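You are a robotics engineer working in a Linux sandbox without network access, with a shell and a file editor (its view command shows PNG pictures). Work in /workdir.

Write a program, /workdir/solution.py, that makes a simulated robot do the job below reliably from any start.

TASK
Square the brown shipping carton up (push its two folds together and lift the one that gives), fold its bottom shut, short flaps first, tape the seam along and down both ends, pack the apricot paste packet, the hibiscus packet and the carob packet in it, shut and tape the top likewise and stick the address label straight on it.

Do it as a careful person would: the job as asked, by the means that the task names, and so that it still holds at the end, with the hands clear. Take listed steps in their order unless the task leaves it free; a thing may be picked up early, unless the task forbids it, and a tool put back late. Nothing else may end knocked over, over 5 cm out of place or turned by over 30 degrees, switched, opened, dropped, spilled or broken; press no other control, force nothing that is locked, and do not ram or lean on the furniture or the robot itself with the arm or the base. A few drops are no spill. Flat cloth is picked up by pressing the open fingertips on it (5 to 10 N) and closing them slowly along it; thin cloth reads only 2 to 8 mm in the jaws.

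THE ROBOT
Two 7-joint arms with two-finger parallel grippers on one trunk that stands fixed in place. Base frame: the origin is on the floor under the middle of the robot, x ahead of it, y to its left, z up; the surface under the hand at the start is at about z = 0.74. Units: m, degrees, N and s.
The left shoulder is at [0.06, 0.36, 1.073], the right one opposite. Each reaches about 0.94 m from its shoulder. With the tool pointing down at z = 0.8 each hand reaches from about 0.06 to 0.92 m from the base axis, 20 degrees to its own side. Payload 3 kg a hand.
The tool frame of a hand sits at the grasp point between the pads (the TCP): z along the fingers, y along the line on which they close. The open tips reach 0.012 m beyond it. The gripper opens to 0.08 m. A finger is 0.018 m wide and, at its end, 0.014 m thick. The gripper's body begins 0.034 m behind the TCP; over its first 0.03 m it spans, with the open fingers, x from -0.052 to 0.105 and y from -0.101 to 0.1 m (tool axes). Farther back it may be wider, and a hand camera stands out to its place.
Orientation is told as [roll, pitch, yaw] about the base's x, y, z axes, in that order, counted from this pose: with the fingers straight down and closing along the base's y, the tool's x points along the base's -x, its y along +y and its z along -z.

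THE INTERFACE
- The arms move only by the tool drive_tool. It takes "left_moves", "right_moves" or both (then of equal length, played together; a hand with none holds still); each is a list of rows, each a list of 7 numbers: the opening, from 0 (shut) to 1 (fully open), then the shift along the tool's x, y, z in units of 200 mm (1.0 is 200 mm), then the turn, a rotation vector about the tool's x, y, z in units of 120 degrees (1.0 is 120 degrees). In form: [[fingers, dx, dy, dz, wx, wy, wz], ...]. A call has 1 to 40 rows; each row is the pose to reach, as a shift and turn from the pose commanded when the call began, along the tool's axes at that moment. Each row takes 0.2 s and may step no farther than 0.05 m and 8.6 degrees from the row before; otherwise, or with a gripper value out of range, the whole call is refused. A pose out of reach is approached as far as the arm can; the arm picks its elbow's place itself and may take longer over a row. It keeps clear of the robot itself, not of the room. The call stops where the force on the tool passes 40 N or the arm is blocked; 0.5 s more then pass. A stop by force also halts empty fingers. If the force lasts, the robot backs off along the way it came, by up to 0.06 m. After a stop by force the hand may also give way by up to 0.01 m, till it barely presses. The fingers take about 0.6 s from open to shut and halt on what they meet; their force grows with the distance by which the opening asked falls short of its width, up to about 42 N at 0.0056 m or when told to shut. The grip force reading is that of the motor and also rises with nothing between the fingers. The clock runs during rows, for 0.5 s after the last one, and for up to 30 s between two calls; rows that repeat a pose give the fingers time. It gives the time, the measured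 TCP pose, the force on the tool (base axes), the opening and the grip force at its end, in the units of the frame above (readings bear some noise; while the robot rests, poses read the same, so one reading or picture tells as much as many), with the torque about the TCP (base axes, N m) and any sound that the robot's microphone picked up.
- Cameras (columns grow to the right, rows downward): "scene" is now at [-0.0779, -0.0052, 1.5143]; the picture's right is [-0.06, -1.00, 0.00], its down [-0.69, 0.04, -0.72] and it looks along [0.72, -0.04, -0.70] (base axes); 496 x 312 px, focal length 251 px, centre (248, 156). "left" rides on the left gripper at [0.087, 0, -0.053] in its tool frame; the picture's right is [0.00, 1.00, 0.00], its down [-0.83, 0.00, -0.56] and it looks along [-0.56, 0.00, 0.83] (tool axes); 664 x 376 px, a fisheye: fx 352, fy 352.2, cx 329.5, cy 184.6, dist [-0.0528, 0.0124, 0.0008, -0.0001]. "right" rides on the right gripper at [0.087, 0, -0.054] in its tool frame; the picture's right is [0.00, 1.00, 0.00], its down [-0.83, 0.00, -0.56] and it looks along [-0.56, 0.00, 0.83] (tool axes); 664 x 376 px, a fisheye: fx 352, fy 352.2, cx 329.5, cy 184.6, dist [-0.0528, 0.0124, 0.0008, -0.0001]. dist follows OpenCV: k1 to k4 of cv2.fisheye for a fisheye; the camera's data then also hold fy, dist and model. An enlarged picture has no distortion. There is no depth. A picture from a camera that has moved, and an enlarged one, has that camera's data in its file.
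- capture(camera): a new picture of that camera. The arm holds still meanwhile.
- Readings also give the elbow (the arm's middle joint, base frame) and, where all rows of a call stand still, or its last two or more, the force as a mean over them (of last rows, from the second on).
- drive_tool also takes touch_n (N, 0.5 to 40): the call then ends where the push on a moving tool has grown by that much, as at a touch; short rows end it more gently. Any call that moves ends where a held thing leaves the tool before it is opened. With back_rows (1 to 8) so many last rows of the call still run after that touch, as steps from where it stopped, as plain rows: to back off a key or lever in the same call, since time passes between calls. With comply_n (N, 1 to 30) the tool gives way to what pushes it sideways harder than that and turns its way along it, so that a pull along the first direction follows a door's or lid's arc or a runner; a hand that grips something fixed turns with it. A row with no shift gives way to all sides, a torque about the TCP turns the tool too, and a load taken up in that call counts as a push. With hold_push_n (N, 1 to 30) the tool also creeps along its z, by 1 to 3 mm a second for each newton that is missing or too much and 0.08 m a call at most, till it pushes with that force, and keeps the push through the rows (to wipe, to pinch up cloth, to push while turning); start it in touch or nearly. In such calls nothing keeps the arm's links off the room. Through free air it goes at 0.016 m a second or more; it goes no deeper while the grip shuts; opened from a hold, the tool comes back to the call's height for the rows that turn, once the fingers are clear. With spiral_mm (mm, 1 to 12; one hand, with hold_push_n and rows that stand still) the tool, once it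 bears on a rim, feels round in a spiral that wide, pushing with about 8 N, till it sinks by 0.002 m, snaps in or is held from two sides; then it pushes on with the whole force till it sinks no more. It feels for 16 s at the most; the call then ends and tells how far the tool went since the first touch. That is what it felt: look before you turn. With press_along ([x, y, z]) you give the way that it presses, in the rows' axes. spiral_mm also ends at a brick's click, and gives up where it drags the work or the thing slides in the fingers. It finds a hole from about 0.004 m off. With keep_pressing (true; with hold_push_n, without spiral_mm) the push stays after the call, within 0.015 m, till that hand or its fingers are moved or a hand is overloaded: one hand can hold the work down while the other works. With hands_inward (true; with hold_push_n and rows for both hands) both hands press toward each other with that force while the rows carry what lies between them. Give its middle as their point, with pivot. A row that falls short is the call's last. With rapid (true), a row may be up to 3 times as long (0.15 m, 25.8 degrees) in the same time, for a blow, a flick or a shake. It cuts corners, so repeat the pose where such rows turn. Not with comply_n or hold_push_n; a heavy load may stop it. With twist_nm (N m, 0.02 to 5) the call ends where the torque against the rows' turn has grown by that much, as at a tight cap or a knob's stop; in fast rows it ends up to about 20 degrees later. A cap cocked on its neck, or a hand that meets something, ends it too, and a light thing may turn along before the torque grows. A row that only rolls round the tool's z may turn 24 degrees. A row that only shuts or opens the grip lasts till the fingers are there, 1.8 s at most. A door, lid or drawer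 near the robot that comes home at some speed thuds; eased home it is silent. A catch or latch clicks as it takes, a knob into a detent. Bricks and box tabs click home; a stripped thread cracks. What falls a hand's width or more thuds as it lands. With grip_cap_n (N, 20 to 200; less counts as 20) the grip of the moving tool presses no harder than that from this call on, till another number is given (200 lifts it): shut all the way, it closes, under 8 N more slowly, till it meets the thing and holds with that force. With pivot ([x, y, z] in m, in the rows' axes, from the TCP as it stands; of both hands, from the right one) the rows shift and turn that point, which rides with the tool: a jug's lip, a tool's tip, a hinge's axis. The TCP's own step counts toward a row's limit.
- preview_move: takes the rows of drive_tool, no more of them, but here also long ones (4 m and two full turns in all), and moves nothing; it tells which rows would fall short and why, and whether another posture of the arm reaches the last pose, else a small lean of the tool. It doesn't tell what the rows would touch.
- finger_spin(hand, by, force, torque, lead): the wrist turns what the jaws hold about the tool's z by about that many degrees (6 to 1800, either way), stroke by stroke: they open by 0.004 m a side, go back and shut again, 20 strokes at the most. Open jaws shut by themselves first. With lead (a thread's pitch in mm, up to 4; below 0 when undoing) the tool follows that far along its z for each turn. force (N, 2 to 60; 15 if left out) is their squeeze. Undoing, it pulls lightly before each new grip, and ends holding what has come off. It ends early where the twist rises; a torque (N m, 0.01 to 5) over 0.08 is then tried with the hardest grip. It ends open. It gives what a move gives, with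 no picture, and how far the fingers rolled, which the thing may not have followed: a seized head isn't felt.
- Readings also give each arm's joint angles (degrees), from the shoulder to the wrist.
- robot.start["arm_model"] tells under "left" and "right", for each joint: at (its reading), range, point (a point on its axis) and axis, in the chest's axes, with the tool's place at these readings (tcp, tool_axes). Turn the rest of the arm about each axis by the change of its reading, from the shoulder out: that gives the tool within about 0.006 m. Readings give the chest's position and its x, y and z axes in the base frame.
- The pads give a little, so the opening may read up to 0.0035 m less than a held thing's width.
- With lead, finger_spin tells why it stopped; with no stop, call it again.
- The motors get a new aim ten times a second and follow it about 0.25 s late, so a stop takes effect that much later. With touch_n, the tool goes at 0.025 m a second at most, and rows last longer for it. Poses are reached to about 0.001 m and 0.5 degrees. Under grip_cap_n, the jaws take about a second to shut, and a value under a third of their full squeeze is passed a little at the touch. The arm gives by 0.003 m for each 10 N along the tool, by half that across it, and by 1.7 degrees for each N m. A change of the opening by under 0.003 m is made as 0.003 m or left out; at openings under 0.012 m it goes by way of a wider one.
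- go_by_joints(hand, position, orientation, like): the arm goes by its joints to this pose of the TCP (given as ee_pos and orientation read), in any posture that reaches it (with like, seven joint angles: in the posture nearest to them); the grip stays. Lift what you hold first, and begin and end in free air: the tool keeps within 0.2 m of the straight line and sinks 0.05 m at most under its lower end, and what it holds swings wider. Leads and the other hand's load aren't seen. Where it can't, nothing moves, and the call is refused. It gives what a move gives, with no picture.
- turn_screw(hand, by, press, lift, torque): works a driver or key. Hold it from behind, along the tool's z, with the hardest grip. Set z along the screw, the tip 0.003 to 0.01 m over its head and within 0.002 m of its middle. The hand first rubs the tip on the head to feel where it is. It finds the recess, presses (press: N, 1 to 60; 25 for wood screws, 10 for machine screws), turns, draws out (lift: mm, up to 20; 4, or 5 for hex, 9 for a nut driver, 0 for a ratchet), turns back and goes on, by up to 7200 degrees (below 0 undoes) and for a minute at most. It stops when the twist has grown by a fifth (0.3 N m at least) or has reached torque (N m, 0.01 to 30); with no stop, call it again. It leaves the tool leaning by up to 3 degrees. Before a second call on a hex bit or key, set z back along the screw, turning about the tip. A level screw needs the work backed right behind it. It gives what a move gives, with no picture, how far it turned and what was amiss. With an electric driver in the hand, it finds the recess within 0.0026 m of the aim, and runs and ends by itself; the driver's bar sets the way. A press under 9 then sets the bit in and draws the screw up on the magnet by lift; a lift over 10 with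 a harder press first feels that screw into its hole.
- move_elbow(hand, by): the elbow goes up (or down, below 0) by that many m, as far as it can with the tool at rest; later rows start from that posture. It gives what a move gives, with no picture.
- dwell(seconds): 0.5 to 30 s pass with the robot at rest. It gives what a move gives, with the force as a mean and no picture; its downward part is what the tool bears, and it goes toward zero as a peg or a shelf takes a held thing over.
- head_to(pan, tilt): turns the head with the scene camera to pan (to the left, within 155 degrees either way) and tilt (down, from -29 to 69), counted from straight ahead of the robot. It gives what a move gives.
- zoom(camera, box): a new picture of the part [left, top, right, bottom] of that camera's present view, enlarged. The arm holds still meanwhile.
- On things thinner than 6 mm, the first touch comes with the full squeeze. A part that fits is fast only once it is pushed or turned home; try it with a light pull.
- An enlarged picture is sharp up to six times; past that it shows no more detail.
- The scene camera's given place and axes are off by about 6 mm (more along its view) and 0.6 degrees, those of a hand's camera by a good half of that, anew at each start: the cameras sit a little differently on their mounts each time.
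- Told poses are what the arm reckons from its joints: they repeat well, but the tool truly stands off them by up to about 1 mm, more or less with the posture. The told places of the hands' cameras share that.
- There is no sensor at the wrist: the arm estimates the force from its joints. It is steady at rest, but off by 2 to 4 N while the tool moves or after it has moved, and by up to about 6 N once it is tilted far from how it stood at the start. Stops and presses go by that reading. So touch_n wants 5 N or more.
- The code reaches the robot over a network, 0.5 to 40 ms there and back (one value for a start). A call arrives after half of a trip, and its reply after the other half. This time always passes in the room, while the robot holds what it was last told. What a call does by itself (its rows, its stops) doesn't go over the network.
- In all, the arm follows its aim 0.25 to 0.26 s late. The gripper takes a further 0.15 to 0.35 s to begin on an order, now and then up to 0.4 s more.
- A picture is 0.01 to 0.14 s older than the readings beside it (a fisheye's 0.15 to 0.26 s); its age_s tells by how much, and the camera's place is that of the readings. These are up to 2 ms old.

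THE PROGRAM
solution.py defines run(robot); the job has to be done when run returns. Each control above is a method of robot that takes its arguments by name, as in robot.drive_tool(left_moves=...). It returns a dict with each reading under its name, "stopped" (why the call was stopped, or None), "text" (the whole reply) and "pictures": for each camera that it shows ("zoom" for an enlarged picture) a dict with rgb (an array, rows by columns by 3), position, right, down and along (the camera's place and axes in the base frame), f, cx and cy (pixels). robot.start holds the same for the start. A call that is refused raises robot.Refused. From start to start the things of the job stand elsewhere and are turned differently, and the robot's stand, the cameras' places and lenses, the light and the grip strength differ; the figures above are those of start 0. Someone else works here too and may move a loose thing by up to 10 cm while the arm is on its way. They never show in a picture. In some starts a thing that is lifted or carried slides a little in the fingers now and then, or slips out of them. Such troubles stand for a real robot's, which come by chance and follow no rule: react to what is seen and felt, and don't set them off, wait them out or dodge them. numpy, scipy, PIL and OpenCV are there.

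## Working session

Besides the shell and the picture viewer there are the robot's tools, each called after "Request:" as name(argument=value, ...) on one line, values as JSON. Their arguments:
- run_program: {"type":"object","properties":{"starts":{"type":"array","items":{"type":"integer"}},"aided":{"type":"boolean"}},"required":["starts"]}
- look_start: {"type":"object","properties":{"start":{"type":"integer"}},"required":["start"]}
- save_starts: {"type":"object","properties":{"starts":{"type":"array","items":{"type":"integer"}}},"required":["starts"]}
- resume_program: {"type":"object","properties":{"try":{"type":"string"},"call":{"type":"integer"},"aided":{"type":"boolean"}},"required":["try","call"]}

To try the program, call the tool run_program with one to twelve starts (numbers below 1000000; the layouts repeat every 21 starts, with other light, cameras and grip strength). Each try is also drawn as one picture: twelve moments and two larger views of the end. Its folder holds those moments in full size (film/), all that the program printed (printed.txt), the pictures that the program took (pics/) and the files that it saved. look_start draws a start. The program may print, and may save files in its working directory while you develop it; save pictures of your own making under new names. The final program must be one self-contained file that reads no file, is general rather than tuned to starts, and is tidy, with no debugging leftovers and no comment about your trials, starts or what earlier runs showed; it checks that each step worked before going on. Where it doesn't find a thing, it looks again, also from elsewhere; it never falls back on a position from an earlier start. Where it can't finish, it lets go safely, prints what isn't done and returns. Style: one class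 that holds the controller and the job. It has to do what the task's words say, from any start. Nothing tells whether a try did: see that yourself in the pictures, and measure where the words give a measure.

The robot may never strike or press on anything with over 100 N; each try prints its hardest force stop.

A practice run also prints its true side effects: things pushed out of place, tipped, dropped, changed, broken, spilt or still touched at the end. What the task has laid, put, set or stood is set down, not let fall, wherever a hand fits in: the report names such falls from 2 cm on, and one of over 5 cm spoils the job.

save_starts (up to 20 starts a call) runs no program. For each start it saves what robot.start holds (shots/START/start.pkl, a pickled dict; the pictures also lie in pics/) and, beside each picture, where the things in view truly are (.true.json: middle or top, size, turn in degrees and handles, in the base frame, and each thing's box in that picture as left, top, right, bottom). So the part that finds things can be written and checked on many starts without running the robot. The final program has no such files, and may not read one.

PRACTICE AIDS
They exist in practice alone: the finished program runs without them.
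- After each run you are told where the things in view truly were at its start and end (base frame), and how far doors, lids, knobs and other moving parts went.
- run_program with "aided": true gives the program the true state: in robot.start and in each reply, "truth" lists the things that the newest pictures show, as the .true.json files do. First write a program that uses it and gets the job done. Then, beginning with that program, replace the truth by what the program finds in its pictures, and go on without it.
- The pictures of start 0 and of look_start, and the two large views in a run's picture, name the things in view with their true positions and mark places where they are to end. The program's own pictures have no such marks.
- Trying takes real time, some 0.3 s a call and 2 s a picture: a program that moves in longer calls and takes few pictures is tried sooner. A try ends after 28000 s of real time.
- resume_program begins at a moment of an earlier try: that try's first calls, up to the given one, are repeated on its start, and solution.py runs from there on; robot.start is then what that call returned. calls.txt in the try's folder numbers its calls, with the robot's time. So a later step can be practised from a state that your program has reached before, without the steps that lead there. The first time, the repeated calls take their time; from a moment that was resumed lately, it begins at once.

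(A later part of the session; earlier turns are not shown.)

```bash
cd /workdir && cat src/b_poses.py
```

```text
# Goals of the hands: dicts from a hand to (position, axes, opening).

LOW_RIM, HIGH_RIM = TABLE + WALL + BOARD, TABLE + WALL + FLAP
TIP, HEEL, TOE = vec(0, 0, 0.012), vec(-0.009, 0, 0.012), vec(0.009, 0, 0.012)

# The gun's frame: from the roll's middle along the handle to the head, to the left of that and up, as it lies.
ROLLER, GRIP, GUN_TILT = vec(0.104, -0.056, 0), vec(-0.074, -0.022, 0.007), 5
GUN = np.vstack([beads((-0.177, -0.022, 0), (-0.067, -0.022, 0), 4, 0.017), beads(ROLLER - 0.015 * Z, ROLLER + 0.015 * Z, 2, 0.015),
                 [(0.028 * cos(a), 0.028 * sin(a), 0, 0.033) for a in range(0, 360, 60)], (0.063, -0.041, 0, 0.028)])
GUN_AXES = axes(-Z * cos(GUN_TILT) - X * sin(GUN_TILT), -X)
GUN_IN_HAND = carried(GUN, -GRIP @ GUN_AXES, GUN_AXES.T)


def frame(x, y, yaw):
    return vec(x, y, 0), heading(yaw)


def pressing(hand, place, spin, lean):
    """Fingertips on the middle of the flat carton."""
    centre, u = frame(*place)
    return {hand: (*placing(centre + (TABLE + 0.004) * Z, leaning(turn(Z, spin) @ u, lean, -1), TOE if lean else TIP), 1.0)}


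def folding(place, camera, angle, push, press=0.0):
    """The left hand behind the fold that stays down and the right hand on the other, the short walls raised by angle."""
    middle, u = frame(*place)
    foot = middle + u * (run_in(angle) - HALF_FLAT) + TABLE * Z
    lean = np.interp(angle, (40, 68), (0, 23))
    p, R = placing(foot + push * u + (0.001 + 0.018 * sin(lean)) * Z, leaning(u, lean, -1), HEEL)
    body = p + R @ vec(-0.052, 0, -0.04) - foot
    p -= u * max(0, body @ u - body[2] * cos(angle) / max(sin(angle), 0.01) + BOARD - push)
    fold = foot + 2 * HALF_LONG * u + 2 * HALF_WIDE * (cos(angle) * u + sin(angle) * Z)
    fold += (0.0015 + 0.004 * max(0, cos(angle)) - press) * Z + (np.interp(angle, (60, 88), (0.018, -0.003)) - push) * u
    slanted = leaning(-u, np.interp(angle, (60, 90, 135), (8, 20, 35)), camera)
    return {"left": (p, R, 0.25), "right": (*placing(fold, slanted, HEEL if camera > 0 else TOE), 0.7)}


def between(start, end, f):
    return start + f * vec(*(end - start)[:2], wrap(end[2] - start[2]))


def near(place, other, distance, angle, period=360):
    return math.dist(place[:2], other[:2]) < distance and abs(wrap(place[2] - other[2], period)) < angle


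def tumbling(start, end, shape, tilt, f, gap, lift=0.0):
    """Both hands on the carton's sides, the part f through a quarter turn that brings its near side up.

    The yaws of start and end point to the left hand. The shape gives half the width between the hands, how far the
    carton reaches behind and below the fingertips, how far above its middle these are and the hands' lean.
    The hands point ahead by tilt at first."""
    half, back, below, above, lean = shape
    centre, k = frame(*between(start, end, f))
    centre -= left_of(k) * above * f
    d = -Z * cos(tilt - 90 * f) - left_of(k) * sin(tilt - 90 * f)
    centre[2] = TABLE + back * sin(90 * f) + below * cos(90 * f) + lift
    return {hand: (*placing(centre - n * (half + gap), axes(n * sin(lean) + d * cos(lean), d * sin(lean) - n * cos(lean)), HEEL), 0.6)
            for hand, n in (("left", -k), ("right", k))}


TUBE_UP = (HALF_LONG + BOARD, HALF_TUBE, 0.09, 0.0165, 50)
BOX_OVER = (HALF_WIDE + BOARD, HALF_LONG + BOARD, 0.1, 0, 55)
BOX_UP = (HALF_WIDE + BOARD, 0.075, HALF_LONG + BOARD, 0, 50)


def tucking(place, rim, along, up, jaws=1.0):
    """The inner finger of each hand at a short flap, so far inside and above its hinge."""
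    centre, k = frame(*place)
    goals = {}
    for hand, n in (("left", -k), ("right", k)):
        R = axes(n * sin(20) - Z * cos(20), left_of(k))
        finger = TIP + Y * (0.007 + 0.04 * jaws) * np.sign(R[:, 1] @ n)
        goals[hand] = (*placing(centre + n * (along - HALF_LONG) + Z * (rim - BOARD + up), R, finger), jaws)
    return goals


def closing(place, rim, bend, radius=0.048):
    """The hands on the outsides of the long flaps, which are bent inwards by bend."""
    centre, t = frame(*place)
    return {hand: (*placing(centre + n * (radius * sin(bend) - BOARD * cos(bend) - HALF_WIDE)
                            + Z * (rim + radius * cos(bend) + BOARD * sin(bend)), leaning(n, 38, -1), TOE if bend > 52 else HEEL), 0.7)
            for hand, n in (("left", -left_of(t)), ("right", left_of(t)))}


def holding(hand, place, back=0.0, up=0.0):
    """One hand's fingertips on both short flaps of the packed carton, close to the long flap on its own side."""
    centre, t = frame(*place)
    n = left_of(t) * (1 if hand == "right" else -1)
    return {hand: (*placing(centre + n * (0.028 - HALF_WIDE - back) + Z * (LOW_RIM - 0.006 + up), leaning(n, 12, -1), TIP), 1.0)}


def spreading(place, half, bend):
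    """The hands on the insides of the flaps that stand half from the centre, which are bent outwards by bend."""
    centre, k = frame(*place)
    hinge = LOW_RIM - BOARD * (half > HALF_WIDE)
    return {hand: (*placing(centre + n * (half + 0.052 * sin(bend)) + Z * (hinge + 0.052 * cos(bend)), leaning(-n, 22, -1), TOE), 0.6)
            for hand, n in (("left", k), ("right", -k))}


def pinching(hand, place, rim, side, bend, camera):
    """The jaws round the flap on the side so many degrees from the seam's direction."""
    centre, out = frame(*place[:2], place[2] + side)
    half, hinge = (HALF_WIDE, rim) if side % 180 else (HALF_LONG, rim - BOARD)
    up = Z * cos(bend) - out * sin(bend)
    return {hand: (centre + out * (half + BOARD / 2) + Z * hinge + up * (FLAP - 0.014), axes(-up, camera * left_of(out)), 0.0)}


def gun_grasps(place):
    """The jaws round the handle, close to the roll. In lifting they roll the gun towards its edge, so that it does not droop."""
    centre, a = frame(*place)
    R = turn(Z, place[2])
    return [[{"left": (centre + (TABLE + 0.029 + lift) * Z + R @ GRIP, turn(a, roll) @ R @ GUN_AXES, 0.0)} for lift, roll in zip((0, 0.09), rolls)]
            for rolls in ((0, -30), (0, 35), (10, 40), (20, 45))]


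def taping(place, top, s, h, lean):
    """The gun with its roller s along the seam and h above the top, its handle leaning forwards."""
    centre, t = frame(*place)
    a, b = -Z * cos(lean) - t * sin(lean), -t * cos(lean) + Z * sin(lean)
    R = np.column_stack([a, b, np.cross(a, b)])
    return {"left": (centre + s * t + (top + h) * Z + R @ (GRIP - ROLLER), R @ GUN_AXES, 0.0)}


def steadying(place, top, s, spin, lean, camera, jaws=1.0):
    """The right hand's fingertips on the top, on both sides of the seam."""
    centre, t = frame(*place)
    R = leaning(turn(Z, spin) @ t, lean, camera)
    return {"right": (*placing(centre + s * t + top * Z, R, TIP - camera * 0.009 * sin(min(90, 4 * lean)) * X), jaws)}


GUN_STARTS, GUN_ENDS = [(-0.145, -0.01, -25), (-0.075, 0.0125, -25)], [(0.1, 0.0125, 50), (0.15, -0.044, 45)]
AHEAD_OF_GUN = [(0.052, spin, lean, 1) for spin in (55, 45, 65) for lean in (45, 50)]
BEHIND_GUN = [(-0.055, spin, lean, -1) for spin in (0, 30) for lean in (0, 20, 40)]


def packet_grasps(place, height):
    centre, along = frame(*place)
    return [[{"left": (centre + (TABLE + TRAY + height - 0.006 + lift) * Z, turn(along, roll) @ leaning(way * along, 20), 0.0)} for lift in (0, 0.05)]
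            for roll in (0, 6, -6) for way in (1, -1)]


def packing(place, along, roll, height):
    centre, k = frame(*place)
    across = -left_of(k)
    return {"left": (centre + along * k + 0.008 * across + (TABLE + height) * Z, turn(across, roll) @ leaning(across, 20), 0.0)}


OPEN_FLAPS = (0, 0, 0.12, HALF_LONG + 0.057, HALF_WIDE + 0.057, 0.03)
SLOTS = {"apricot paste packet": (-0.056, -25, 0.06), "hibiscus packet": (-0.006, 0, 0.074), "carob packet": (0.058, 25, 0.068)}


def label_grasp(bend, d, lean):
    """The jaws round the label's free third, which begins at bend."""
    return {"right": (*placing(bend, axes(d * sin(lean) - Z * cos(lean), left_of(d)), (0, 0, 0.033)), 0.0)}


def label_grasps(place):
    middle, d = frame(*place)
    goal = label_grasp(middle - d * LABEL_LONG / 6 + (TABLE + FEEDER) * Z, d, 55)
    return [[goal, moved(goal, 0.02 * d + 0.13 * Z)]]


def labelling(place, slope):
    """The label with its far edge on the top and the rest sloping up to the jaws."""
    centre, t = frame(*place)
    edge = centre + t * LABEL_LONG / 2 + (LOW_RIM + 0.0005) * Z
    return label_grasp(edge + (LABEL_LONG * 2 / 3 + 0.001 * (1 - slope / 45)) * (Z * sin(slope) - t * cos(slope)), t, 45 + slope / 3)


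def only(hand, goals):
    return {hand: goals[hand]}


def moved(goals, by=0.0, back=0.0, jaws=None):
    """The same goals shifted, drawn back along the fingers or with another opening."""
    return {hand: (p + by - back * R[:, 2], R, opening if jaws is None else jaws) for hand, (p, R, opening) in goals.items()}
```

```bash
cd /workdir && cat src/c_arms.py
```

```text
class Job:
    """Makes up, packs, tapes and labels the carton. A step that did not work raises RuntimeError."""

    def __init__(self, robot):
        self.robot = robot
        self.state = robot.start
        self.aim = {hand: (*self.pose(hand), min(1.0, self.state[hand + "_opening"] / 0.08)) for hand in HANDS}
        self.tint = {camera: table_tint(picture) for camera, picture in robot.start.get("pictures", {}).items()}
        self.sounds, self.places, self.parks, self.homes = "", {}, {}, {}
        self.table = self.head = self.bench = self.berth = self.dock = self.box = self.bends = self.load = None
        self.skew, self.rim, self.taped = (np.eye(3), np.zeros(3)), HIGH_RIM, False

    # ---------------------------------------------------------------- moving the arms

    def pose(self, hand):
        R = Rotation.from_euler("xyz", self.state[hand + "_orientation"], degrees=True).as_matrix()
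        return vec(*self.state[hand + "_ee_pos"]), R @ TOOL_DOWN

    def reading(self, hand, name):
        return np.array(self.state[f"{hand}_{name}"])

    def wait(self, seconds):
        self.state = self.robot.dwell(seconds=seconds)

    def rows(self, hand, path):
        p0, R0, _ = self.aim[hand]
        return [[float(jaws), *(R0.T @ (p - p0) / 0.2).tolist(),
                 *(Rotation.from_matrix(R0.T @ R).as_rotvec() / math.radians(120)).tolist()] for p, R, jaws in path]

    def move(self, *goals, step=0.04, swing=7.5, rest=0, exact=True, **options):
        """Drives the hands through the goals in straight lines, by so many m and degrees a row.

        Unless the move is exact, a goal out of reach is approached as far as the arm can."""
        path = [{hand: self.aim[hand] for hand in goals[0]}]
        for goal in goals:
            legs = {hand: (p, R, goal[hand][0] - p, Rotation.from_matrix(R.T @ goal[hand][1]).as_rotvec())
                    for hand, (p, R, _) in path[-1].items()}
            count = max(math.ceil(max(1, np.linalg.norm(shift) / step, math.degrees(np.linalg.norm(w)) / swing))
                        for _, _, shift, w in legs.values())
            path += [{hand: (p + shift * f, R @ Rotation.from_rotvec(w * f).as_matrix(), goal[hand][2])
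                      for hand, (p, R, shift, w) in legs.items()} for f in np.arange(1, count + 1) / count]
        path += path[-1:] * rest
        for first in range(1, len(path), 40):
            part, failed = path[first:first + 40], None
            self.state = self.robot.drive_tool(
                **{hand + "_moves": self.rows(hand, [row[hand] for row in part]) for hand in part[0]}, **options)
            self.sounds += " ".join(line for line in self.state["text"].splitlines() if "heard" in line)
            self.aim.update(part[-1])
            for hand, (p, _, jaws) in part[-1].items():
                short = math.dist(self.pose(hand)[0], p) > 0.012 + 0.0008 * math.hypot(*self.reading(hand, "wrist_force"))
                if short or self.state["stopped"] or f"{hand} hand out of reach" in self.state["text"]:
                    self.aim[hand] = (*self.pose(hand), jaws)
                failed = failed or self.state["stopped"] or (short and exact and f"the {hand} hand fell short of its goal")
            if failed:
                raise RuntimeError(failed)

    def lower(self, goal):
        """Goes the last bit to a goal slowly, and back if a hand comes down on something."""
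        before, free = self.here(*goal), {hand: self.reading(hand, "wrist_force") for hand in goal}
        self.move(goal, step=0.008)
        if max((self.reading(hand, "wrist_force") - free[hand])[2] for hand in goal) > 10:
            self.move(before, step=0.01)
            raise RuntimeError("a hand came down on something")

    def here(self, *hands, **change):
        return moved({hand: self.aim[hand] for hand in hands}, **change)

    def withdraw(self, hand, *shifts, step=0.04):
        self.move(*(self.here(hand, by=shift) for shift in shifts), step=step, exact=False)

    def course(self, hand, way):
        """How awkward a way is for an arm at best, and its postures at the goals, None at those out of reach.

        From its first posture on the arm moves its joints as little as it can; where one of them runs out, it swings round."""
        (middle, ahead), cost, tracks, last = frame(*self.table), np.zeros(1), [], None
        for p, R, _ in (goal[hand] for goal in way):
            q, tilt, *joints = postures(hand, p, R)
            if not len(q):
                cost = np.maximum(cost, 30 + 100 * abs(np.linalg.norm(p - 0.207 * R[:, 2] - SHOULDER[hand]) - 0.5))
                tracks.append(None)
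                continue
            strain = strains(q, tilt)
            for joint, room in zip(joints, (0.15, 0.09, 0.09)):
                strain += (np.clip(abs((joint - middle) @ left_of(ahead)) + room - TABLE_WIDTH / 2, 0, None) / 0.015) ** 2
            if last:
                nearest = ((q * q).sum(1) - 2 * last[2] @ q.T).argmin(1)
                usual = 30 + 250 * math.dist(p, last[0]) + 75 * np.linalg.norm(cv2.Rodrigues(R.T @ last[1])[0])
                q, strain = q[nearest], strain[nearest] + (np.clip(abs(q[nearest] - last[2]).max(1) - usual, 0, None) / 8) ** 2
            cost, last = np.maximum(cost, 30 * np.tanh(strain / 30)), (p, R, q)
            tracks.append(q)
        best = (cost + 0.01 * strain).argmin() if last else 0
        return cost[best], [None if q is None else q[best] for q in tracks]

    def hover(self, hand, p, R, height):
        """The place at travelling height over p, drawn in towards the shoulder as far as the reach demands."""
        inward = unit(flat(SHOULDER[hand] - p))
        places = [flat(p) + Z * max(height, p[2]) + inward * back for back in np.arange(0, 0.3, 0.02)]
        return places[np.argmin([self.course(hand, [{hand: (place, R, 0)}])[0] + 0.25 * k for k, place in enumerate(places)])]

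    def rise(self, *hands, height=1.07):
        if min(self.aim[hand][0][2] for hand in hands) < height - 0.01:
            self.move({hand: (self.hover(hand, p, R, height), R, jaws) for hand, (p, R, jaws) in self.here(*hands).items()})

    def swing_to(self, hand, p, R, way=()):
        """Takes a hand through free air to a pose, in the easiest posture for it and for the way that follows."""
        def via(f):
            place, turned = forward(hand, start + (goal - start) * f) if f < 1 else (p, R)
            return vec(*place[:2], max(place[2], low)), turned, jaws

        start, goal = self.reading(hand, "joint angles"), self.course(hand, [{hand: (p, R, 0)}, *way])[1][0]
        if goal is None:
            raise RuntimeError(f"the {hand} hand cannot reach {np.round(p, 2)}")
        parts, low, jaws = 1 + int(abs(goal - start)[:6].max() / 50), min(p[2], self.aim[hand][0][2]), self.aim[hand][2]
        for k in range(1, parts + 1):
            place, turned, _ = via(k / parts)
            angles = Rotation.from_matrix(turned @ TOOL_DOWN).as_euler("xyz", degrees=True)
            try:
                self.state = self.robot.go_by_joints(hand=hand, position=place.tolist(), orientation=angles.tolist(),
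                                                     like=(start + (goal - start) * k / parts).tolist())
                self.aim[hand] = (*self.pose(hand), jaws)
            except self.robot.Refused:
                self.move(*({hand: via((k - rest) / parts)} for rest in (0.8, 0.6, 0.4, 0.2, 0)), exact=False)
            if self.state["stopped"]:
                raise RuntimeError(self.state["stopped"])

    def approach(self, *way, height=1.07):
        """Brings the hands over the first goal of a way, in postures that suit all of it, and down to that goal."""
        self.rise(*way[0], height=height)
        self.move({hand: (*self.aim[hand][:2], jaws) for hand, (_, _, jaws) in way[0].items()})
        for hand, (p, R, _) in way[0].items():
            self.swing_to(hand, self.hover(hand, p, R, height), R, way)
        self.move(way[0])

    def park(self, *hands):
        """Lifts the hands and takes them out of the head camera's view of the carton."""
        hands = [hand for hand in hands or HANDS if np.linalg.norm(self.aim[hand][0] - self.parks[hand][0]) > 0.01]
        if hands:
            self.rise(*hands)
        for hand in hands:
            self.swing_to(hand, *self.parks[hand][:2])

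    # ---------------------------------------------------------------- planning

    def crowding(self, balls, margin, without=""):
        """How far spheres come inside a margin round the walls, the table, its back part and the things on it."""
        blocks = [(*self.table, 0, side * (TABLE_WIDTH / 2 + 0.5), 0, 2, 0.5, 2) for side in (-1, 1)]
        blocks += [(*self.table, WORK_DEPTH + 0.3 + back, 0, 0, 0.3, 1, height) for back, height in ((0, 0.1), (0.05, 0.3))]
        blocks += [(*self.table, 0.5, 0, -0.1 - margin, 0.5, 1, 0.1)]
        blocks += [(*place, *part) for name, place in self.places.items() if name != without for part in BULK.get(name, ())]
        blocks = np.array(blocks)
        room = clearances(balls, blocks)
        return ((np.maximum(0, margin - room) / 0.01) ** 2 + np.maximum(0, 0.005 - room) / 0.001 * (blocks[:, 5] == 0)).sum()

    def sweep(self, hand, way, without="", gun=False):
        """How awkward and how tight a way is for an arm, and the spheres that the arm takes up on it."""
        strain, track = self.course(hand, way)
        balls = [carried(PALM, *goal[hand][:2]) if q is None else spheres(hand, q, goal[hand][2]) for goal, q in zip(way, track)]
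        balls = np.vstack(balls + [carried(GUN_IN_HAND, *goal[hand][:2]) for goal in way if gun])
        return strain + self.crowding(balls, 0.015, without), balls

    def trouble(self, *way, without=""):
        return sum(self.sweep(hand, [goal for goal in way if hand in goal], without)[0] for hand in way[0])

    def folder(self, place):
        """The better side for the right hand's camera in squaring: the cost and the side."""
        return min((self.trouble(folding(place, camera, 0, -0.01), folding(place, camera, 60, 0),
                                 only("right", folding(place, camera, 135, 0))), camera) for camera in (1, -1))

    def tumbler(self, start, end, shape, tilts=(35, 50)):
        """The best tilt of the hands for a quarter turn: the cost and the tilt."""
        return min((self.trouble(*(tumbling(start, end, shape, tilt, f, 0.015) for f in (0, 0.25, 0.5, 0.75, 1))), tilt) for tilt in tilts)

    def steadier(self, place, top, options, guns):
        """The easiest way of holding the carton down that leaves room for the gun: the cost for both arms and the way."""
        cost, left = self.sweep("left", [taping(place, top, *gun) for gun in guns], gun=True)
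        arms = [self.sweep("right", [steadying(place, top, *option)]) for option in options]
        return min((cost + strain + (max(0, 0.005 - gap(left, right)) / 0.01) ** 2, option) for (strain, right), option in zip(arms, options))

    def footing(self, place, half, margin=0.02, resting=None):
        """How badly a carton of these half sizes fits on the table at a place; all but its resting part may stand out."""
        front, ahead = frame(*self.table)
        depth = ((outline(place, resting or half)[:, :3] - front) @ ahead).min()
        return self.crowding(outline(place, half), margin) + (max(0, 0.02 - depth) / 0.035) ** 4

    def route(self, start, end):
        """The places through which the flat carton best passes from start to end, turning where there is room for that."""
        count = 2 + int(abs(wrap(end[2] - start[2])) / 8)
        yaws = start[2] + wrap(end[2] - start[2]) * np.clip(np.arange(-2, count + 3) / count, 0, 1)
        grid = np.vstack([start[:2], end[:2], (start + end)[:2] / 2 + 0.014 * np.array(list(itertools.product(range(-9, 10), repeat=2)))])
        hops = ((grid[:, None] - grid) ** 2).sum(2) / 0.03 ** 2
        costs, trails = hops[0], []
        for yaw in yaws:
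            through = (costs + [self.footing((*point, yaw), (HALF_FLAT, HALF_TUBE), 0.02, (0.06, 0.05)) for point in grid])[:, None] + hops
            costs, trails = through.min(0), [through.argmin(0), *trails]
        k, places = 1, [end]
        for yaw, trail in zip(yaws[::-1], trails):
            k = trail[k]
            places.insert(0, vec(*grid[k], yaw))
        return [start, *places]

    def squaring_cost(self, place):
        middle, u = frame(*place)
        way = place - self.places["carton"]
        yield math.hypot(*way[:2]) / 0.1 + abs(wrap(way[2])) / 90
        yield self.footing(place, (HALF_FLAT, HALF_TUBE), 0.012, (HALF_LONG + 0.02, WALL / 2 + 0.01))
        yield self.folder(place)[0]
        yield self.tumbler(vec(*(middle + 0.01 * u)[:2], place[2] + 180), self.bench, TUBE_UP)[0] / 2

    def bench_cost(self, place):
        """The carton's place for the work in which the hands face each other; its yaw points to the left hand."""
        yield max(self.footing(place + side * Z, (HALF_LONG + BOARD, HALF_WIDE + BOARD)) for side in (0, 90))
        yield self.trouble(tucking(place, HIGH_RIM, -0.075, 0.022, 0.2), tucking(place, HIGH_RIM, 0.038, 0.02)) / 2
        yield self.trouble(spreading(place, HALF_WIDE, -16), spreading(place, HALF_WIDE, 90)) / 2
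        yield self.tumbler(place, place, BOX_UP)[0] / 2
        yield self.tumbler(place, place, TUBE_UP)[0] / 2

    def berth_cost(self, place):
        """The carton's place for packing, where its open flaps leave room for the hand at the packets."""
        yield math.dist(place[:2], self.bench[:2]) / 0.1 + abs(place[2] - self.bench[2]) / 40
        yield self.footing(place, (HALF_LONG + BOARD, HALF_WIDE + BOARD))
        palms = [carried(PALM, *way[0]["left"][:2]) for name, (*_, height) in PACKETS.items() if name in self.places
                 for way in packet_grasps(self.places[name], height)[:2]]
        yield sum(max(0, 0.03 - clearances(palm, vec(*place, *OPEN_FLAPS)[None])[0]) ** 2 for palm in palms) / 0.01 ** 2
        yield self.trouble(spreading(place, HALF_LONG, -16), spreading(place, HALF_LONG, 90)) / 2
        yield self.trouble(tucking(place, LOW_RIM, -0.075, 0.022, 0.2), tucking(place, LOW_RIM, 0.038, -0.02)) / 2
        yield self.trouble(*(packing(place, *slot) for slot in SLOTS.values())) / 2

    def dock_cost(self, place):
        """The carton's place for taping and labelling; its yaw is the way of the gun."""
        yield self.footing(place, (HALF_LONG + BOARD, HALF_WIDE + BOARD))
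        yield self.steadier(place, LOW_RIM, BEHIND_GUN[:3], GUN_ENDS)[0]
        yield self.steadier(place, HIGH_RIM, AHEAD_OF_GUN[:4], GUN_STARTS)[0]
        yield self.steadier(place, LOW_RIM, AHEAD_OF_GUN[:4], GUN_STARTS)[0]
        yield self.trouble(closing(place, LOW_RIM, -70, 0.08), closing(place, HIGH_RIM, 90)) / 2 + self.trouble(labelling(place, 0)) / 2
        yield self.tumbler(place + 90 * Z, self.bench, BOX_OVER)[0] / 2

    def best_place(self, costs, yaws):
        """The place round the carton with the least sum of costs; hopeless ones are dropped early."""
        def total(*place):
            for cost in itertools.accumulate(costs(vec(*place))):
                if cost > 2 * min(tried.values(), default=math.inf) + 5:
                    return cost + 10
            tried[place] = cost
            return cost

        front, ahead = frame(*self.table)
        middle = front + left_of(ahead) * ((frame(*self.places["carton"])[0] - front) @ left_of(ahead))
        tried = {}
        for depth, side, yaw in itertools.product((0.15, 0.12, 0.19, 0.22, 0.25), (0, 0.03, -0.03, 0.07, -0.07, 0.11), yaws):
            total(*(middle + depth * ahead + side * left_of(ahead))[:2], yaw)
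        for seed in sorted(tried, key=tried.get)[:1 if min(tried.values()) < 4 else 4]:
            descend(total, vec(*seed), (0.02, 0.02, 7), 40)
        return vec(*min(tried, key=tried.get))
```

```bash
cd /workdir && cat src/e_steps.py
```

```text
    # ---------------------------------------------------------------- the carton

    def squeeze(self, k):
        """How hard the hands press towards each other; k points to the left one."""
        return (self.reading("left", "wrist_force") - self.reading("right", "wrist_force")) @ k / 2

    def drag(self, places):
        """Presses on the flat carton and draws it along the table through the places."""
        ways = [[pressing(hand, place, spin, lean) for place in places] for hand in HANDS for spin in (0, 90, 180, 270) for lean in (0, 25)]
        way = min(ways, key=lambda way: self.trouble(*way[::2]))
        self.approach(moved(way[0], 0.025 * Z), *way)
        self.move(way[0], step=0.003)
        self.move(*way, step=0.006, swing=3)
        self.move(moved(way[-1], 0.04 * Z), step=0.01)

    def lay_out(self):
        """Moves the flat carton to where both hands have room at its folds, looking at it after each part of a long turn."""
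        place = self.see_flat(self.places["carton"])
        goal = self.best_place(self.squaring_cost, range(-120, -44, 15))
        for _ in range(7):
            if sum(self.squaring_cost(place)) < sum(self.squaring_cost(goal)) + 1.5 or near(place, goal, 0.005, 3):
                return
            stops = [stop for stop in self.route(place, goal) if abs(wrap(stop[2] - place[2])) < 65]
            self.drag(stops)
            place = self.see_flat(stops[-1], stops[len(stops) // 2], place)
        raise RuntimeError("the flat carton did not come along")

    def see_tube(self):
        """Measures the carton at any stage of being squared up and gives the angle of its short walls."""
        self.park()
        *place, angle = self.see_carton(tube_model, *((*self.places["carton"], angle) for angle in (85, 45, 5)))
        self.places["carton"] = vec(*place)
        return angle

    def squeeze_folds(self, fold, u):
        """Pushes the folds together until the one that gives can be lifted, and tells how far that took."""
        free, push = self.squeeze(-u), 0.008
        for _ in range(6):
            self.move(fold(0, push), step=0.004)
            missing = 30 - self.squeeze(-u) + free
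            if missing < 2:
                return push
            push += min(0.006, 0.00045 * missing)
        raise RuntimeError("the hands did not meet the carton's folds")

    def square_up(self):
        """Raises the short walls and bends them well past upright, as they spring back."""
        start = self.see_tube()
        if start < 12:
            start = 0
            self.lay_out()
        place = self.places["carton"]
        fold, u = functools.partial(folding, place, self.folder(place)[1]), heading(place[2])
        self.approach(moved(fold(start, -0.014), 0.04 * Z), fold(60, 0))
        self.lower(fold(start, -0.012))
        push = 0 if start else self.squeeze_folds(fold, u)
        arc = ((4, 1), (7, 0.94), (11, 0.7), (15, 0.47), (20, 0.3), (30, 0.18), *((angle, 0) for angle in (40, 50, 60, 68, 75, 80, 85, 90)))
        self.move(*(fold(angle, max(0.002, share * push), np.interp(angle, (50, 60, 75, 85), (0, 0.002, 0.002, 0.008)))
                    for angle, share in arc if angle > min(start, 84)), step=0.006)
        self.withdraw("left", 0.05 * Z - 0.03 * u, 0.2 * Z - 0.05 * u)
        self.park("left")
        self.move(*(only("right", fold(angle, 0.002, 0.008 - (angle - 90) / 9000)) for angle in range(95, 141, 5)), step=0.008, exact=False)
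        self.wait(6)
        self.move(*(only("right", fold(angle, 0, -0.001)) for angle in range(130, 79, -10)), step=0.012)
        self.withdraw("right", 0.03 * Z + 0.02 * u)
        angle = self.see_tube()
        if abs(angle - 90) > 14:
            raise RuntimeError("the carton did not stay square")
        middle, u = frame(*self.places["carton"])
        self.box = vec(*(middle + u * (run_in(angle) - HALF_WIDE * (1 - cos(angle))))[:2], yaw_of(-u))

    def tumble(self, start, shape):
        """Takes the carton between the hands, turns its near side up and sets it down on the bench."""
        clamp = functools.partial(tumbling, start, self.bench, shape, self.tumbler(start, self.bench, shape, (35, 42, 50))[1])
        self.approach(*(clamp(f, 0.015) for f in np.linspace(0, 1, 5)))
        free = self.squeeze(heading(start[2]))
        self.move(clamp(0, -0.005), step=0.004)
        if self.squeeze(heading(start[2])) - free < 4:
            raise RuntimeError("the hands did not meet the carton's sides")
        self.move(*(clamp(f, -0.005, 0.015) for f in np.linspace(0, 1, 16)), step=0.02)
        self.move(clamp(1, -0.005, 0.0005), step=0.004)
        self.move(clamp(1, 0.02), step=0.005)

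    def stand_up(self):
        self.tumble(self.box, TUBE_UP)
        self.see_box(self.bench, 0, 0)

    def turn_over(self):
        self.tumble(self.box + 90 * Z, BOX_OVER)
        self.tumble(self.bench, BOX_UP)
        self.rim = LOW_RIM
        self.see_box(self.bench + 90 * Z, 0, 0)

    def bring(self, goal, sides):
        """Slides the standing carton to a place by one of the flaps on the given sides, unless it is there."""
        self.see_box(self.box, *self.bends)
        for _ in range(3):
            start, (short, long) = self.box, self.bends
            if near(start, goal, 0.015, 5, 180):
                self.box = vec(*start[:2], goal[2] + wrap(start[2] - goal[2], 180))
                return
            ways = [[pinching(hand, between(start, end, f), self.rim, side, long if side % 180 else short, camera) for f in np.linspace(0, 1, 9)]
                    for end in (goal, goal + 180 * Z) if abs(wrap(end[2] - start[2])) < 120
                    for hand in HANDS for side in sides for camera in (1, -1)]
            way = min(ways, key=lambda way: self.trouble(*way[::2]))
            self.approach(moved(way[0], back=0.045, jaws=0.6), *way[::2])
            self.move(moved(way[0], jaws=0.6), step=0.015)
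            self.move(way[0], rest=5, grip_cap_n=200)
            self.move(*way, step=0.015, swing=5)
            self.move(moved(way[-1], jaws=0.5), rest=3)
            self.move(moved(way[-1], back=0.06, jaws=0.5))
            self.see_box(goal, short, long)
        raise RuntimeError("the carton did not come along")

    def spread_flaps(self, place, half):
        push = functools.partial(spreading, place, half)
        self.approach(moved(push(-16), 0.05 * Z), push(90))
        self.move(*(push(bend) for bend in (-16, *range(0, 91, 15))), step=0.008)
        self.wait(4)
        self.move(*(push(bend) for bend in (75, 60, 45, 30, 15)), step=0.015)
        self.move(moved(push(15), 0.08 * Z))

    def open_long_flaps(self):
        self.bring(self.bench + 90 * Z, (0, 180))
        self.spread_flaps(self.box - 90 * Z, HALF_WIDE)
        self.see_box(self.box, self.bends[0], -45)
        if self.bends[1] > -25:
            raise RuntimeError("the long flaps did not stay open")

    def open_short_flaps(self):
        self.bring(self.berth, (0, 180))
        self.spread_flaps(self.box, HALF_LONG)
        self.see_box(self.box, -45, self.bends[1])
        if self.bends[0] > -25:
            raise RuntimeError("the short flaps did not stay open")

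    def fold_short_flaps(self):
        self.bring(self.bench if self.rim == HIGH_RIM else self.berth, (90, 270))
        push = functools.partial(tucking, self.box, self.rim)
        self.approach(push(-0.075, 0.022, 0.2), push(0.038, 0))
        self.move(push(-0.05, 0.024, 0.2), push(-0.03, 0.038, 0.6), push(-0.008, 0.045), push(0.02, 0.04), push(0.033, 0.025),
                  push(0.038, 0.005), push(0.038, -0.01), push(0.034, -0.022), push(0.026 - 0.003 * (self.rim == HIGH_RIM), -0.027), step=0.006)
        self.wait(10)
        self.move(push(0.035, 0.04), step=0.012)
        self.move(push(-0.02, 0.1))
        self.see_box(self.box, 80, self.bends[1])
        if self.bends[0] < 45:
            raise RuntimeError("the short flaps did not stay down")

    def fold_long_flaps(self):
        """A short flap that stands up a little would jam the long ones, so where there is room one hand holds it down at first."""
        self.bring(self.dock, (90, 270))
        push = functools.partial(closing, self.box, self.rim)
        outside, way = push(-70, 0.08), [push(bend) for bend in range(-45, 76, 15)]
        if self.bends[1] < -30:
            holder, folder = sorted(HANDS, key=lambda hand: self.trouble(holding(hand, self.box)))
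            hold = functools.partial(holding, holder, self.box)
            self.approach({**outside, **hold(0, 0.07)}, {**way[-1], **hold()}, outside, push(90))
            self.move(hold(), step=0.008)
            self.move(*(only(folder, goal) for goal in way), step=0.007)
            self.move(hold(0.03, 0.065), moved(only(holder, outside), 0.05 * Z), only(holder, outside), step=0.02)
            way[:7] = [{**way[k], **only(folder, push(75 - 5 * k))} for k in range(7)]
        else:
            self.approach(outside, push(90))
        self.move(*way, push(90), step=0.007)
        self.wait(10)
        self.move(*(push(bend) for bend in (75, 60, 45, 30)), step=0.012)
        self.see_box(self.box, 90, 50)
        if self.bends[1] < 35:
            raise RuntimeError("the long flaps did not stay down")

    # ---------------------------------------------------------------- things in the hand

    def take(self, name, grasps, jaws, widths, force):
        """Closes the left hand on a thing and lifts it a little."""
        goal, lifted = self.reach_for(name, grasps, jaws)
        self.move(moved(goal, back=0.035, jaws=jaws), step=0.02)
        self.move(moved(goal, jaws=jaws), step=0.01)
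        self.move(goal, rest=5, grip_cap_n=force)
        if not widths[0] < self.reading("left", "opening") < widths[1]:
            raise RuntimeError(f"the jaws missed the {name}")
        self.load = name
        self.homes.setdefault(name, (goal, lifted))
        self.move(lifted, step=0.008, swing=5)

    def check_load(self):
        if self.reading("left", "opening") < 0.015:
            raise RuntimeError(f"the {self.load} has slipped out")

    def put_back(self):
        """Sets what the left hand holds down where it was first taken from."""
        goal, lifted = self.homes[self.load]
        self.approach(lifted, goal, height=1.2)
        self.move(moved(goal, 0.003 * Z), step=0.008, swing=5)
        self.load = None
        self.move(moved(goal, 0.003 * Z, jaws=0.8), rest=3)
        self.move(moved(goal, 0.003 * Z, 0.08, 0.8))

    def pack(self, name):
        if name in self.places:
            self.park("right")
            self.take(name, lambda place: packet_grasps(place, PACKETS[name][3]), 0.85, (0.024, 0.058), 20)
            self.rise("left", height=0.98)
            self.check_load()
            self.measure_box(self.box, *self.bends)
            goal = packing(self.box, *SLOTS[name])
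            self.approach(moved(goal, 0.18 * Z), goal, height=0.98)
            self.move(moved(goal, 0.08 * Z))
            self.move(goal, step=0.008)
            self.check_load()
            self.load = None
            del self.places[name]
            self.move(moved(goal, jaws=0.76), rest=4)
            self.withdraw("left", 0.05 * Z, step=0.015)
            self.withdraw("left", 0.15 * Z)

    # ---------------------------------------------------------------- the tape

    def steady(self, top, options, guns, spring=0):
        """Holds the carton down with the right hand. On flaps that stand up the hand twists by spring as they go down,
        so that the fingertips ride on them without turning the carton."""
        s, spin, lean, camera = self.steadier(self.box, top, options, guns)[1]
        way = [moved(steadying(self.box, top, s, spin - spring * min(1, h / 0.03) ** 2, lean, camera, 1 - spring / 60 * max(0, 1 - (h / 0.03) ** 2)), h * Z)
               for h in (0.06, 0.03, 0.024, 0.016, 0.008, 0)]
        self.approach(moved(way[0], 0.02 * Z - 0.1 * heading(self.box[2] + 90)), way[-1], height=top + 0.14)
        self.move(way[0])
        free = self.reading("right", "wrist_force")[2]
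        self.move(*way, step=0.005, swing=2)
        for depth in (0.005, 0.008, 0.011, 0.014, 0.017, 0.02):
            self.move(moved(way[-1], -depth * Z), step=0.006)
            if self.reading("right", "wrist_force")[2] - free > 14:
                return
        raise RuntimeError("the right hand did not meet the carton's top")

    def let_go(self):
        self.withdraw("right", 0.03 * Z, step=0.01)
        self.withdraw("right", 0.05 * Z - 0.16 * heading(self.box[2] + 90))

    def tape(self):
        """Tapes the seam that is on top, unless the flaps are held down already."""
        top = self.rim + (BOARD if self.rim == HIGH_RIM else 0.0005)
        self.see_box(self.box, *self.bends)
        if not self.taped:
            self.take("tape gun", gun_grasps, 0.7, (0.015, 0.028), 200)
            self.rise("left", height=1.2)
            high, low = (moved(taping(self.box, top, -0.16, *point), 0.22 * heading(self.box[2] + 90)) for point in ((0.08, -10), (0, -25)))
            self.swing_to("left", *high["left"][:2], [low, *(taping(self.box, top, *point) for point in GUN_STARTS + GUN_ENDS)])
            self.move(low, step=0.02)
            self.steady(top, AHEAD_OF_GUN, GUN_STARTS, 11)
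            self.box = self.see_carton(lambda *place: box_model(self.rim)(*place, 90, 90), self.box)
            self.check_load()
            self.run_tape(self.box, top)
            self.taped = True
            self.park("right")
            self.put_back()
            self.see_box(self.box, 90, 90)
        self.taped = False
        if self.bends[1] < 75:
            raise RuntimeError("the tape does not hold the flaps down")

    def run_tape(self, place, top):
        """Rolls the gun up the near end, along the seam and down the far end, and tips it there to cut the tape."""
        radius, leg, t = 0.0125, 0.038, heading(place[2])
        n, end, off, width = left_of(t), HALF_LONG + BOARD + radius, np.zeros(3), self.reading("left", "opening")

        def gun(*point):
            return moved(taping(place, top, *point), off)

        def roll(*points):
            self.move(*(gun(*point) for point in points), step=0.003)

        def astray(*point):
            """How far the roller really stands from a point."""
            (p, R), (p0, R0, _) = self.pose("left"), taping(place, top, *point)["left"]
            return p - p0 + (R - R0) @ GUN_AXES.T @ (ROLLER - GRIP)

        def pried():
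            return self.reading("left", "opening") > width + 0.00025

        def press_wall(point, way):
            roll(point)
            free = self.reading("left", "torque") @ n
            for _ in range(14):
                missing = 5.8 - (self.reading("left", "torque") @ n - free) * (way @ t) / 0.143
                if missing < 0.4 or pried():
                    return
                off[:] += way * min(0.003, 0.001 * missing)
                roll(point)
            raise RuntimeError("the roller did not find the carton's end")

        def press_top(point, free):
            for _ in range(8):
                roll(point)
                missing = 7.5 - (self.reading("left", "wrist_force")[2] - free)
                off[2] -= 0.0004 * missing * (abs(missing) > 2)
                if missing < 2 or pried():
                    return
            raise RuntimeError("the roller did not find the carton's top")

        self.move(gun(-0.16, 0, -25), gun(-0.14, -leg, -25), step=0.02)
        self.sounds = ""
        off[:] = -0.005 * t
        press_wall((-end, -leg, -25), t)
        roll((-end, -0.004, -25))
        off[:] = t * (astray(-end, 0, -25) @ t)
        roll((-end - 0.001, 0.004, -25), (-end + 0.005, radius + 0.003, -25), (-0.1, radius + 0.004, -25))
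        free = self.reading("left", "wrist_force")[2]
        press_top((-0.1, radius, -25), free)
        roll((-0.075, radius, -25))
        if "rip" not in self.sounds:
            raise RuntimeError("the tape did not catch")
        self.let_go()
        for s, lean in ((-0.045, -10), (-0.015, 5), (0.015, 20), (0.045, 35), (0.075, 50), (0.098, 50)):
            press_top((s, radius, lean), free)
        self.steady(top, BEHIND_GUN, GUN_ENDS)
        off[2] = astray(0, radius, 50)[2]
        roll((0.104, radius, 50), (end - 0.005, radius + 0.002, 50), (end + 0.009, 0.004, 50), (end + 0.009, -0.012, 50))
        off[:] += 0.009 * t
        press_wall((end, -0.012, 50), -t)
        roll((end, -leg - 0.006, 50))
        off[:] += 0.004 * t
        roll((end, -leg - 0.006, 50))
        self.move(gun(end, -leg - 0.006, 36), swing=2)
        self.move(gun(end + 0.035, -leg, 36), step=0.004)
        self.move(gun(end + 0.035, 0.05, 36), step=0.01)
        self.let_go()
        self.move(gun(end, 0.13, 20))
        if "snap" not in self.sounds:
            raise RuntimeError("the tape was not cut")

    # ---------------------------------------------------------------- the label

    def peel_label(self):
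        """Takes the label by its free end and lifts it off the feeder."""
        goal, lifted = self.reach_for("label", label_grasps, 0.8)
        d = heading(self.places["label"][2])
        self.move(moved(goal, -0.04 * d, jaws=0.8), step=0.02)
        self.move(moved(goal, jaws=0.8), step=0.008)
        self.move(goal, rest=5, grip_cap_n=200)
        self.move(*(moved(goal, f * d + h * Z) for f, h in ((0.002, 0.015), (0.012, 0.04), (0.03, 0.075))), lifted, step=0.005)
        self.load, self.homes["label"] = "label", (goal, lifted)
        self.park()
        if self.see_label(label_model, self.places["label"], FEEDER)[0] > LIKE:
            self.load = None
            raise RuntimeError("the label stayed on the feeder")

    def stick_label(self):
        """Lays the label beside the seam, its far edge first, and presses it on."""
        self.see_box(self.box, 90, 90)
        centre, t = frame(*self.box)
        place = vec(*(centre - 0.004 * t - 0.028 * left_of(t))[:2], self.box[2])
        if self.load:
            way = [labelling(place, slope) for slope in range(45, -1, -9)]
            self.approach(moved(way[0], 0.05 * Z), *way)
            self.move(moved(way[0], 0.008 * Z), step=0.015)
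            self.load = None
            self.move(*way, moved(way[-1], -0.002 * Z), step=0.003)
            self.move(moved(way[-1], 0.001 * Z, jaws=0.16), rest=3)
            self.move(self.here("right", back=0.025), step=0.003)
            self.withdraw("right", 0.06 * Z, step=0.01)
        ways = [[steadying(place, LOW_RIM + 0.0005, s, 0, lean, -1, 0.45) for s in (0.045, 0.02, 0, -0.025, -0.047)] for lean in (0, 20, 40)]
        way = min(ways, key=lambda way: self.trouble(*way))
        self.approach(moved(way[0], 0.05 * Z), *way, height=0.95)
        for k, dab in enumerate(way):
            self.move(moved(dab, (0.04 if k > 2 else 0.012) * Z), step=0.015)
            self.move(moved(dab, -0.003 * Z), moved(dab, 0.012 * Z), step=0.006)
        self.park()
        like, found = self.see_label(stuck_label_model, place, WALL + BOARD)
        if like < LIKE or not near(found, place, 0.025, 7):
            raise RuntimeError("the label does not lie straight on the top")

    # ---------------------------------------------------------------- the job

    def find_carton(self):
        self.find_table([(picture, self.tint[camera], self.blind(camera), None) for camera, picture in self.robot.start["pictures"].items()])
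        self.choose_parks()
        self.survey("carton")

    def find_things(self):
        """Finds the rest, the tray being under the packets, and chooses the places for the work."""
        self.survey("label", "tape gun", *PACKETS)
        a, b = max(itertools.combinations([self.places[name] for name in PACKETS], 2), key=lambda ends: math.dist(ends[0][:2], ends[1][:2]))
        self.places["tray"] = vec(*(a + b)[:2] / 2, yaw_of(b - a))
        self.bench = self.best_place(self.bench_cost, (90, 105, 75, 120))
        self.berth = self.best_place(self.berth_cost, (90, 105, 75, 120))
        self.dock = self.best_place(self.dock_cost, (25, 10, 40))

    def back_off(self):
        """Takes the hands out of the way and puts down what the left one holds; the label stays in the right."""
        self.wait(2)
        if self.load == "tape gun" and self.aim["right"][0][2] < 1.0:
            self.let_go()
            self.park("right")
        if self.load not in (None, "label"):
            if self.reading("left", "opening") > 0.015:
                self.put_back()
            self.load = None
        for hand in HANDS:
            if self.aim[hand][0][2] < 1.05:
                self.move(self.here(hand, jaws=0.0 if self.load else max(0.6, self.aim[hand][2])), rest=3)
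                self.move(self.here(hand, back=0.03), step=0.01, exact=False)
        self.park()

    def steps(self):
        return [("find the carton", self.find_carton), ("measure the carton", self.measure_flat),
                ("find the other things", self.find_things), ("square the carton up", self.square_up),
                ("stand it on its top", self.stand_up), ("fold the bottom's short flaps", self.fold_short_flaps),
                ("fold the bottom's long flaps", self.fold_long_flaps), ("tape the bottom", self.tape), ("turn the carton over", self.turn_over),
                ("open the long flaps", self.open_long_flaps), ("open the short flaps", self.open_short_flaps),
                *((f"pack the {name}", functools.partial(self.pack, name)) for name in PACKETS),
                ("fold the top's short flaps", self.fold_short_flaps), ("fold the top's long flaps", self.fold_long_flaps),
                ("tape the top", self.tape), ("peel the label off", self.peel_label), ("stick the label on", self.stick_label)]

    def attempt(self, what, step):
        """Tries a step a few times, backing off after each failure, and tells whether it worked."""
        for _ in range(4):
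            try:
                step()
                return True
            except (RuntimeError, self.robot.Refused) as reason:
                print(f"Could not {what}: {reason}")
            for _ in range(2):
                with contextlib.suppress(RuntimeError, self.robot.Refused):
                    self.back_off()
                    break
        return False

    def work(self):
        steps = self.steps()
        while steps and self.attempt(*steps[0]):
            del steps[0]
        if self.load:
            with contextlib.suppress(RuntimeError, self.robot.Refused):
                self.put_back()
                self.park()
        print("Not done: " + "; ".join(what for what, _ in steps) if steps else "The carton is packed, taped and labelled.")
```

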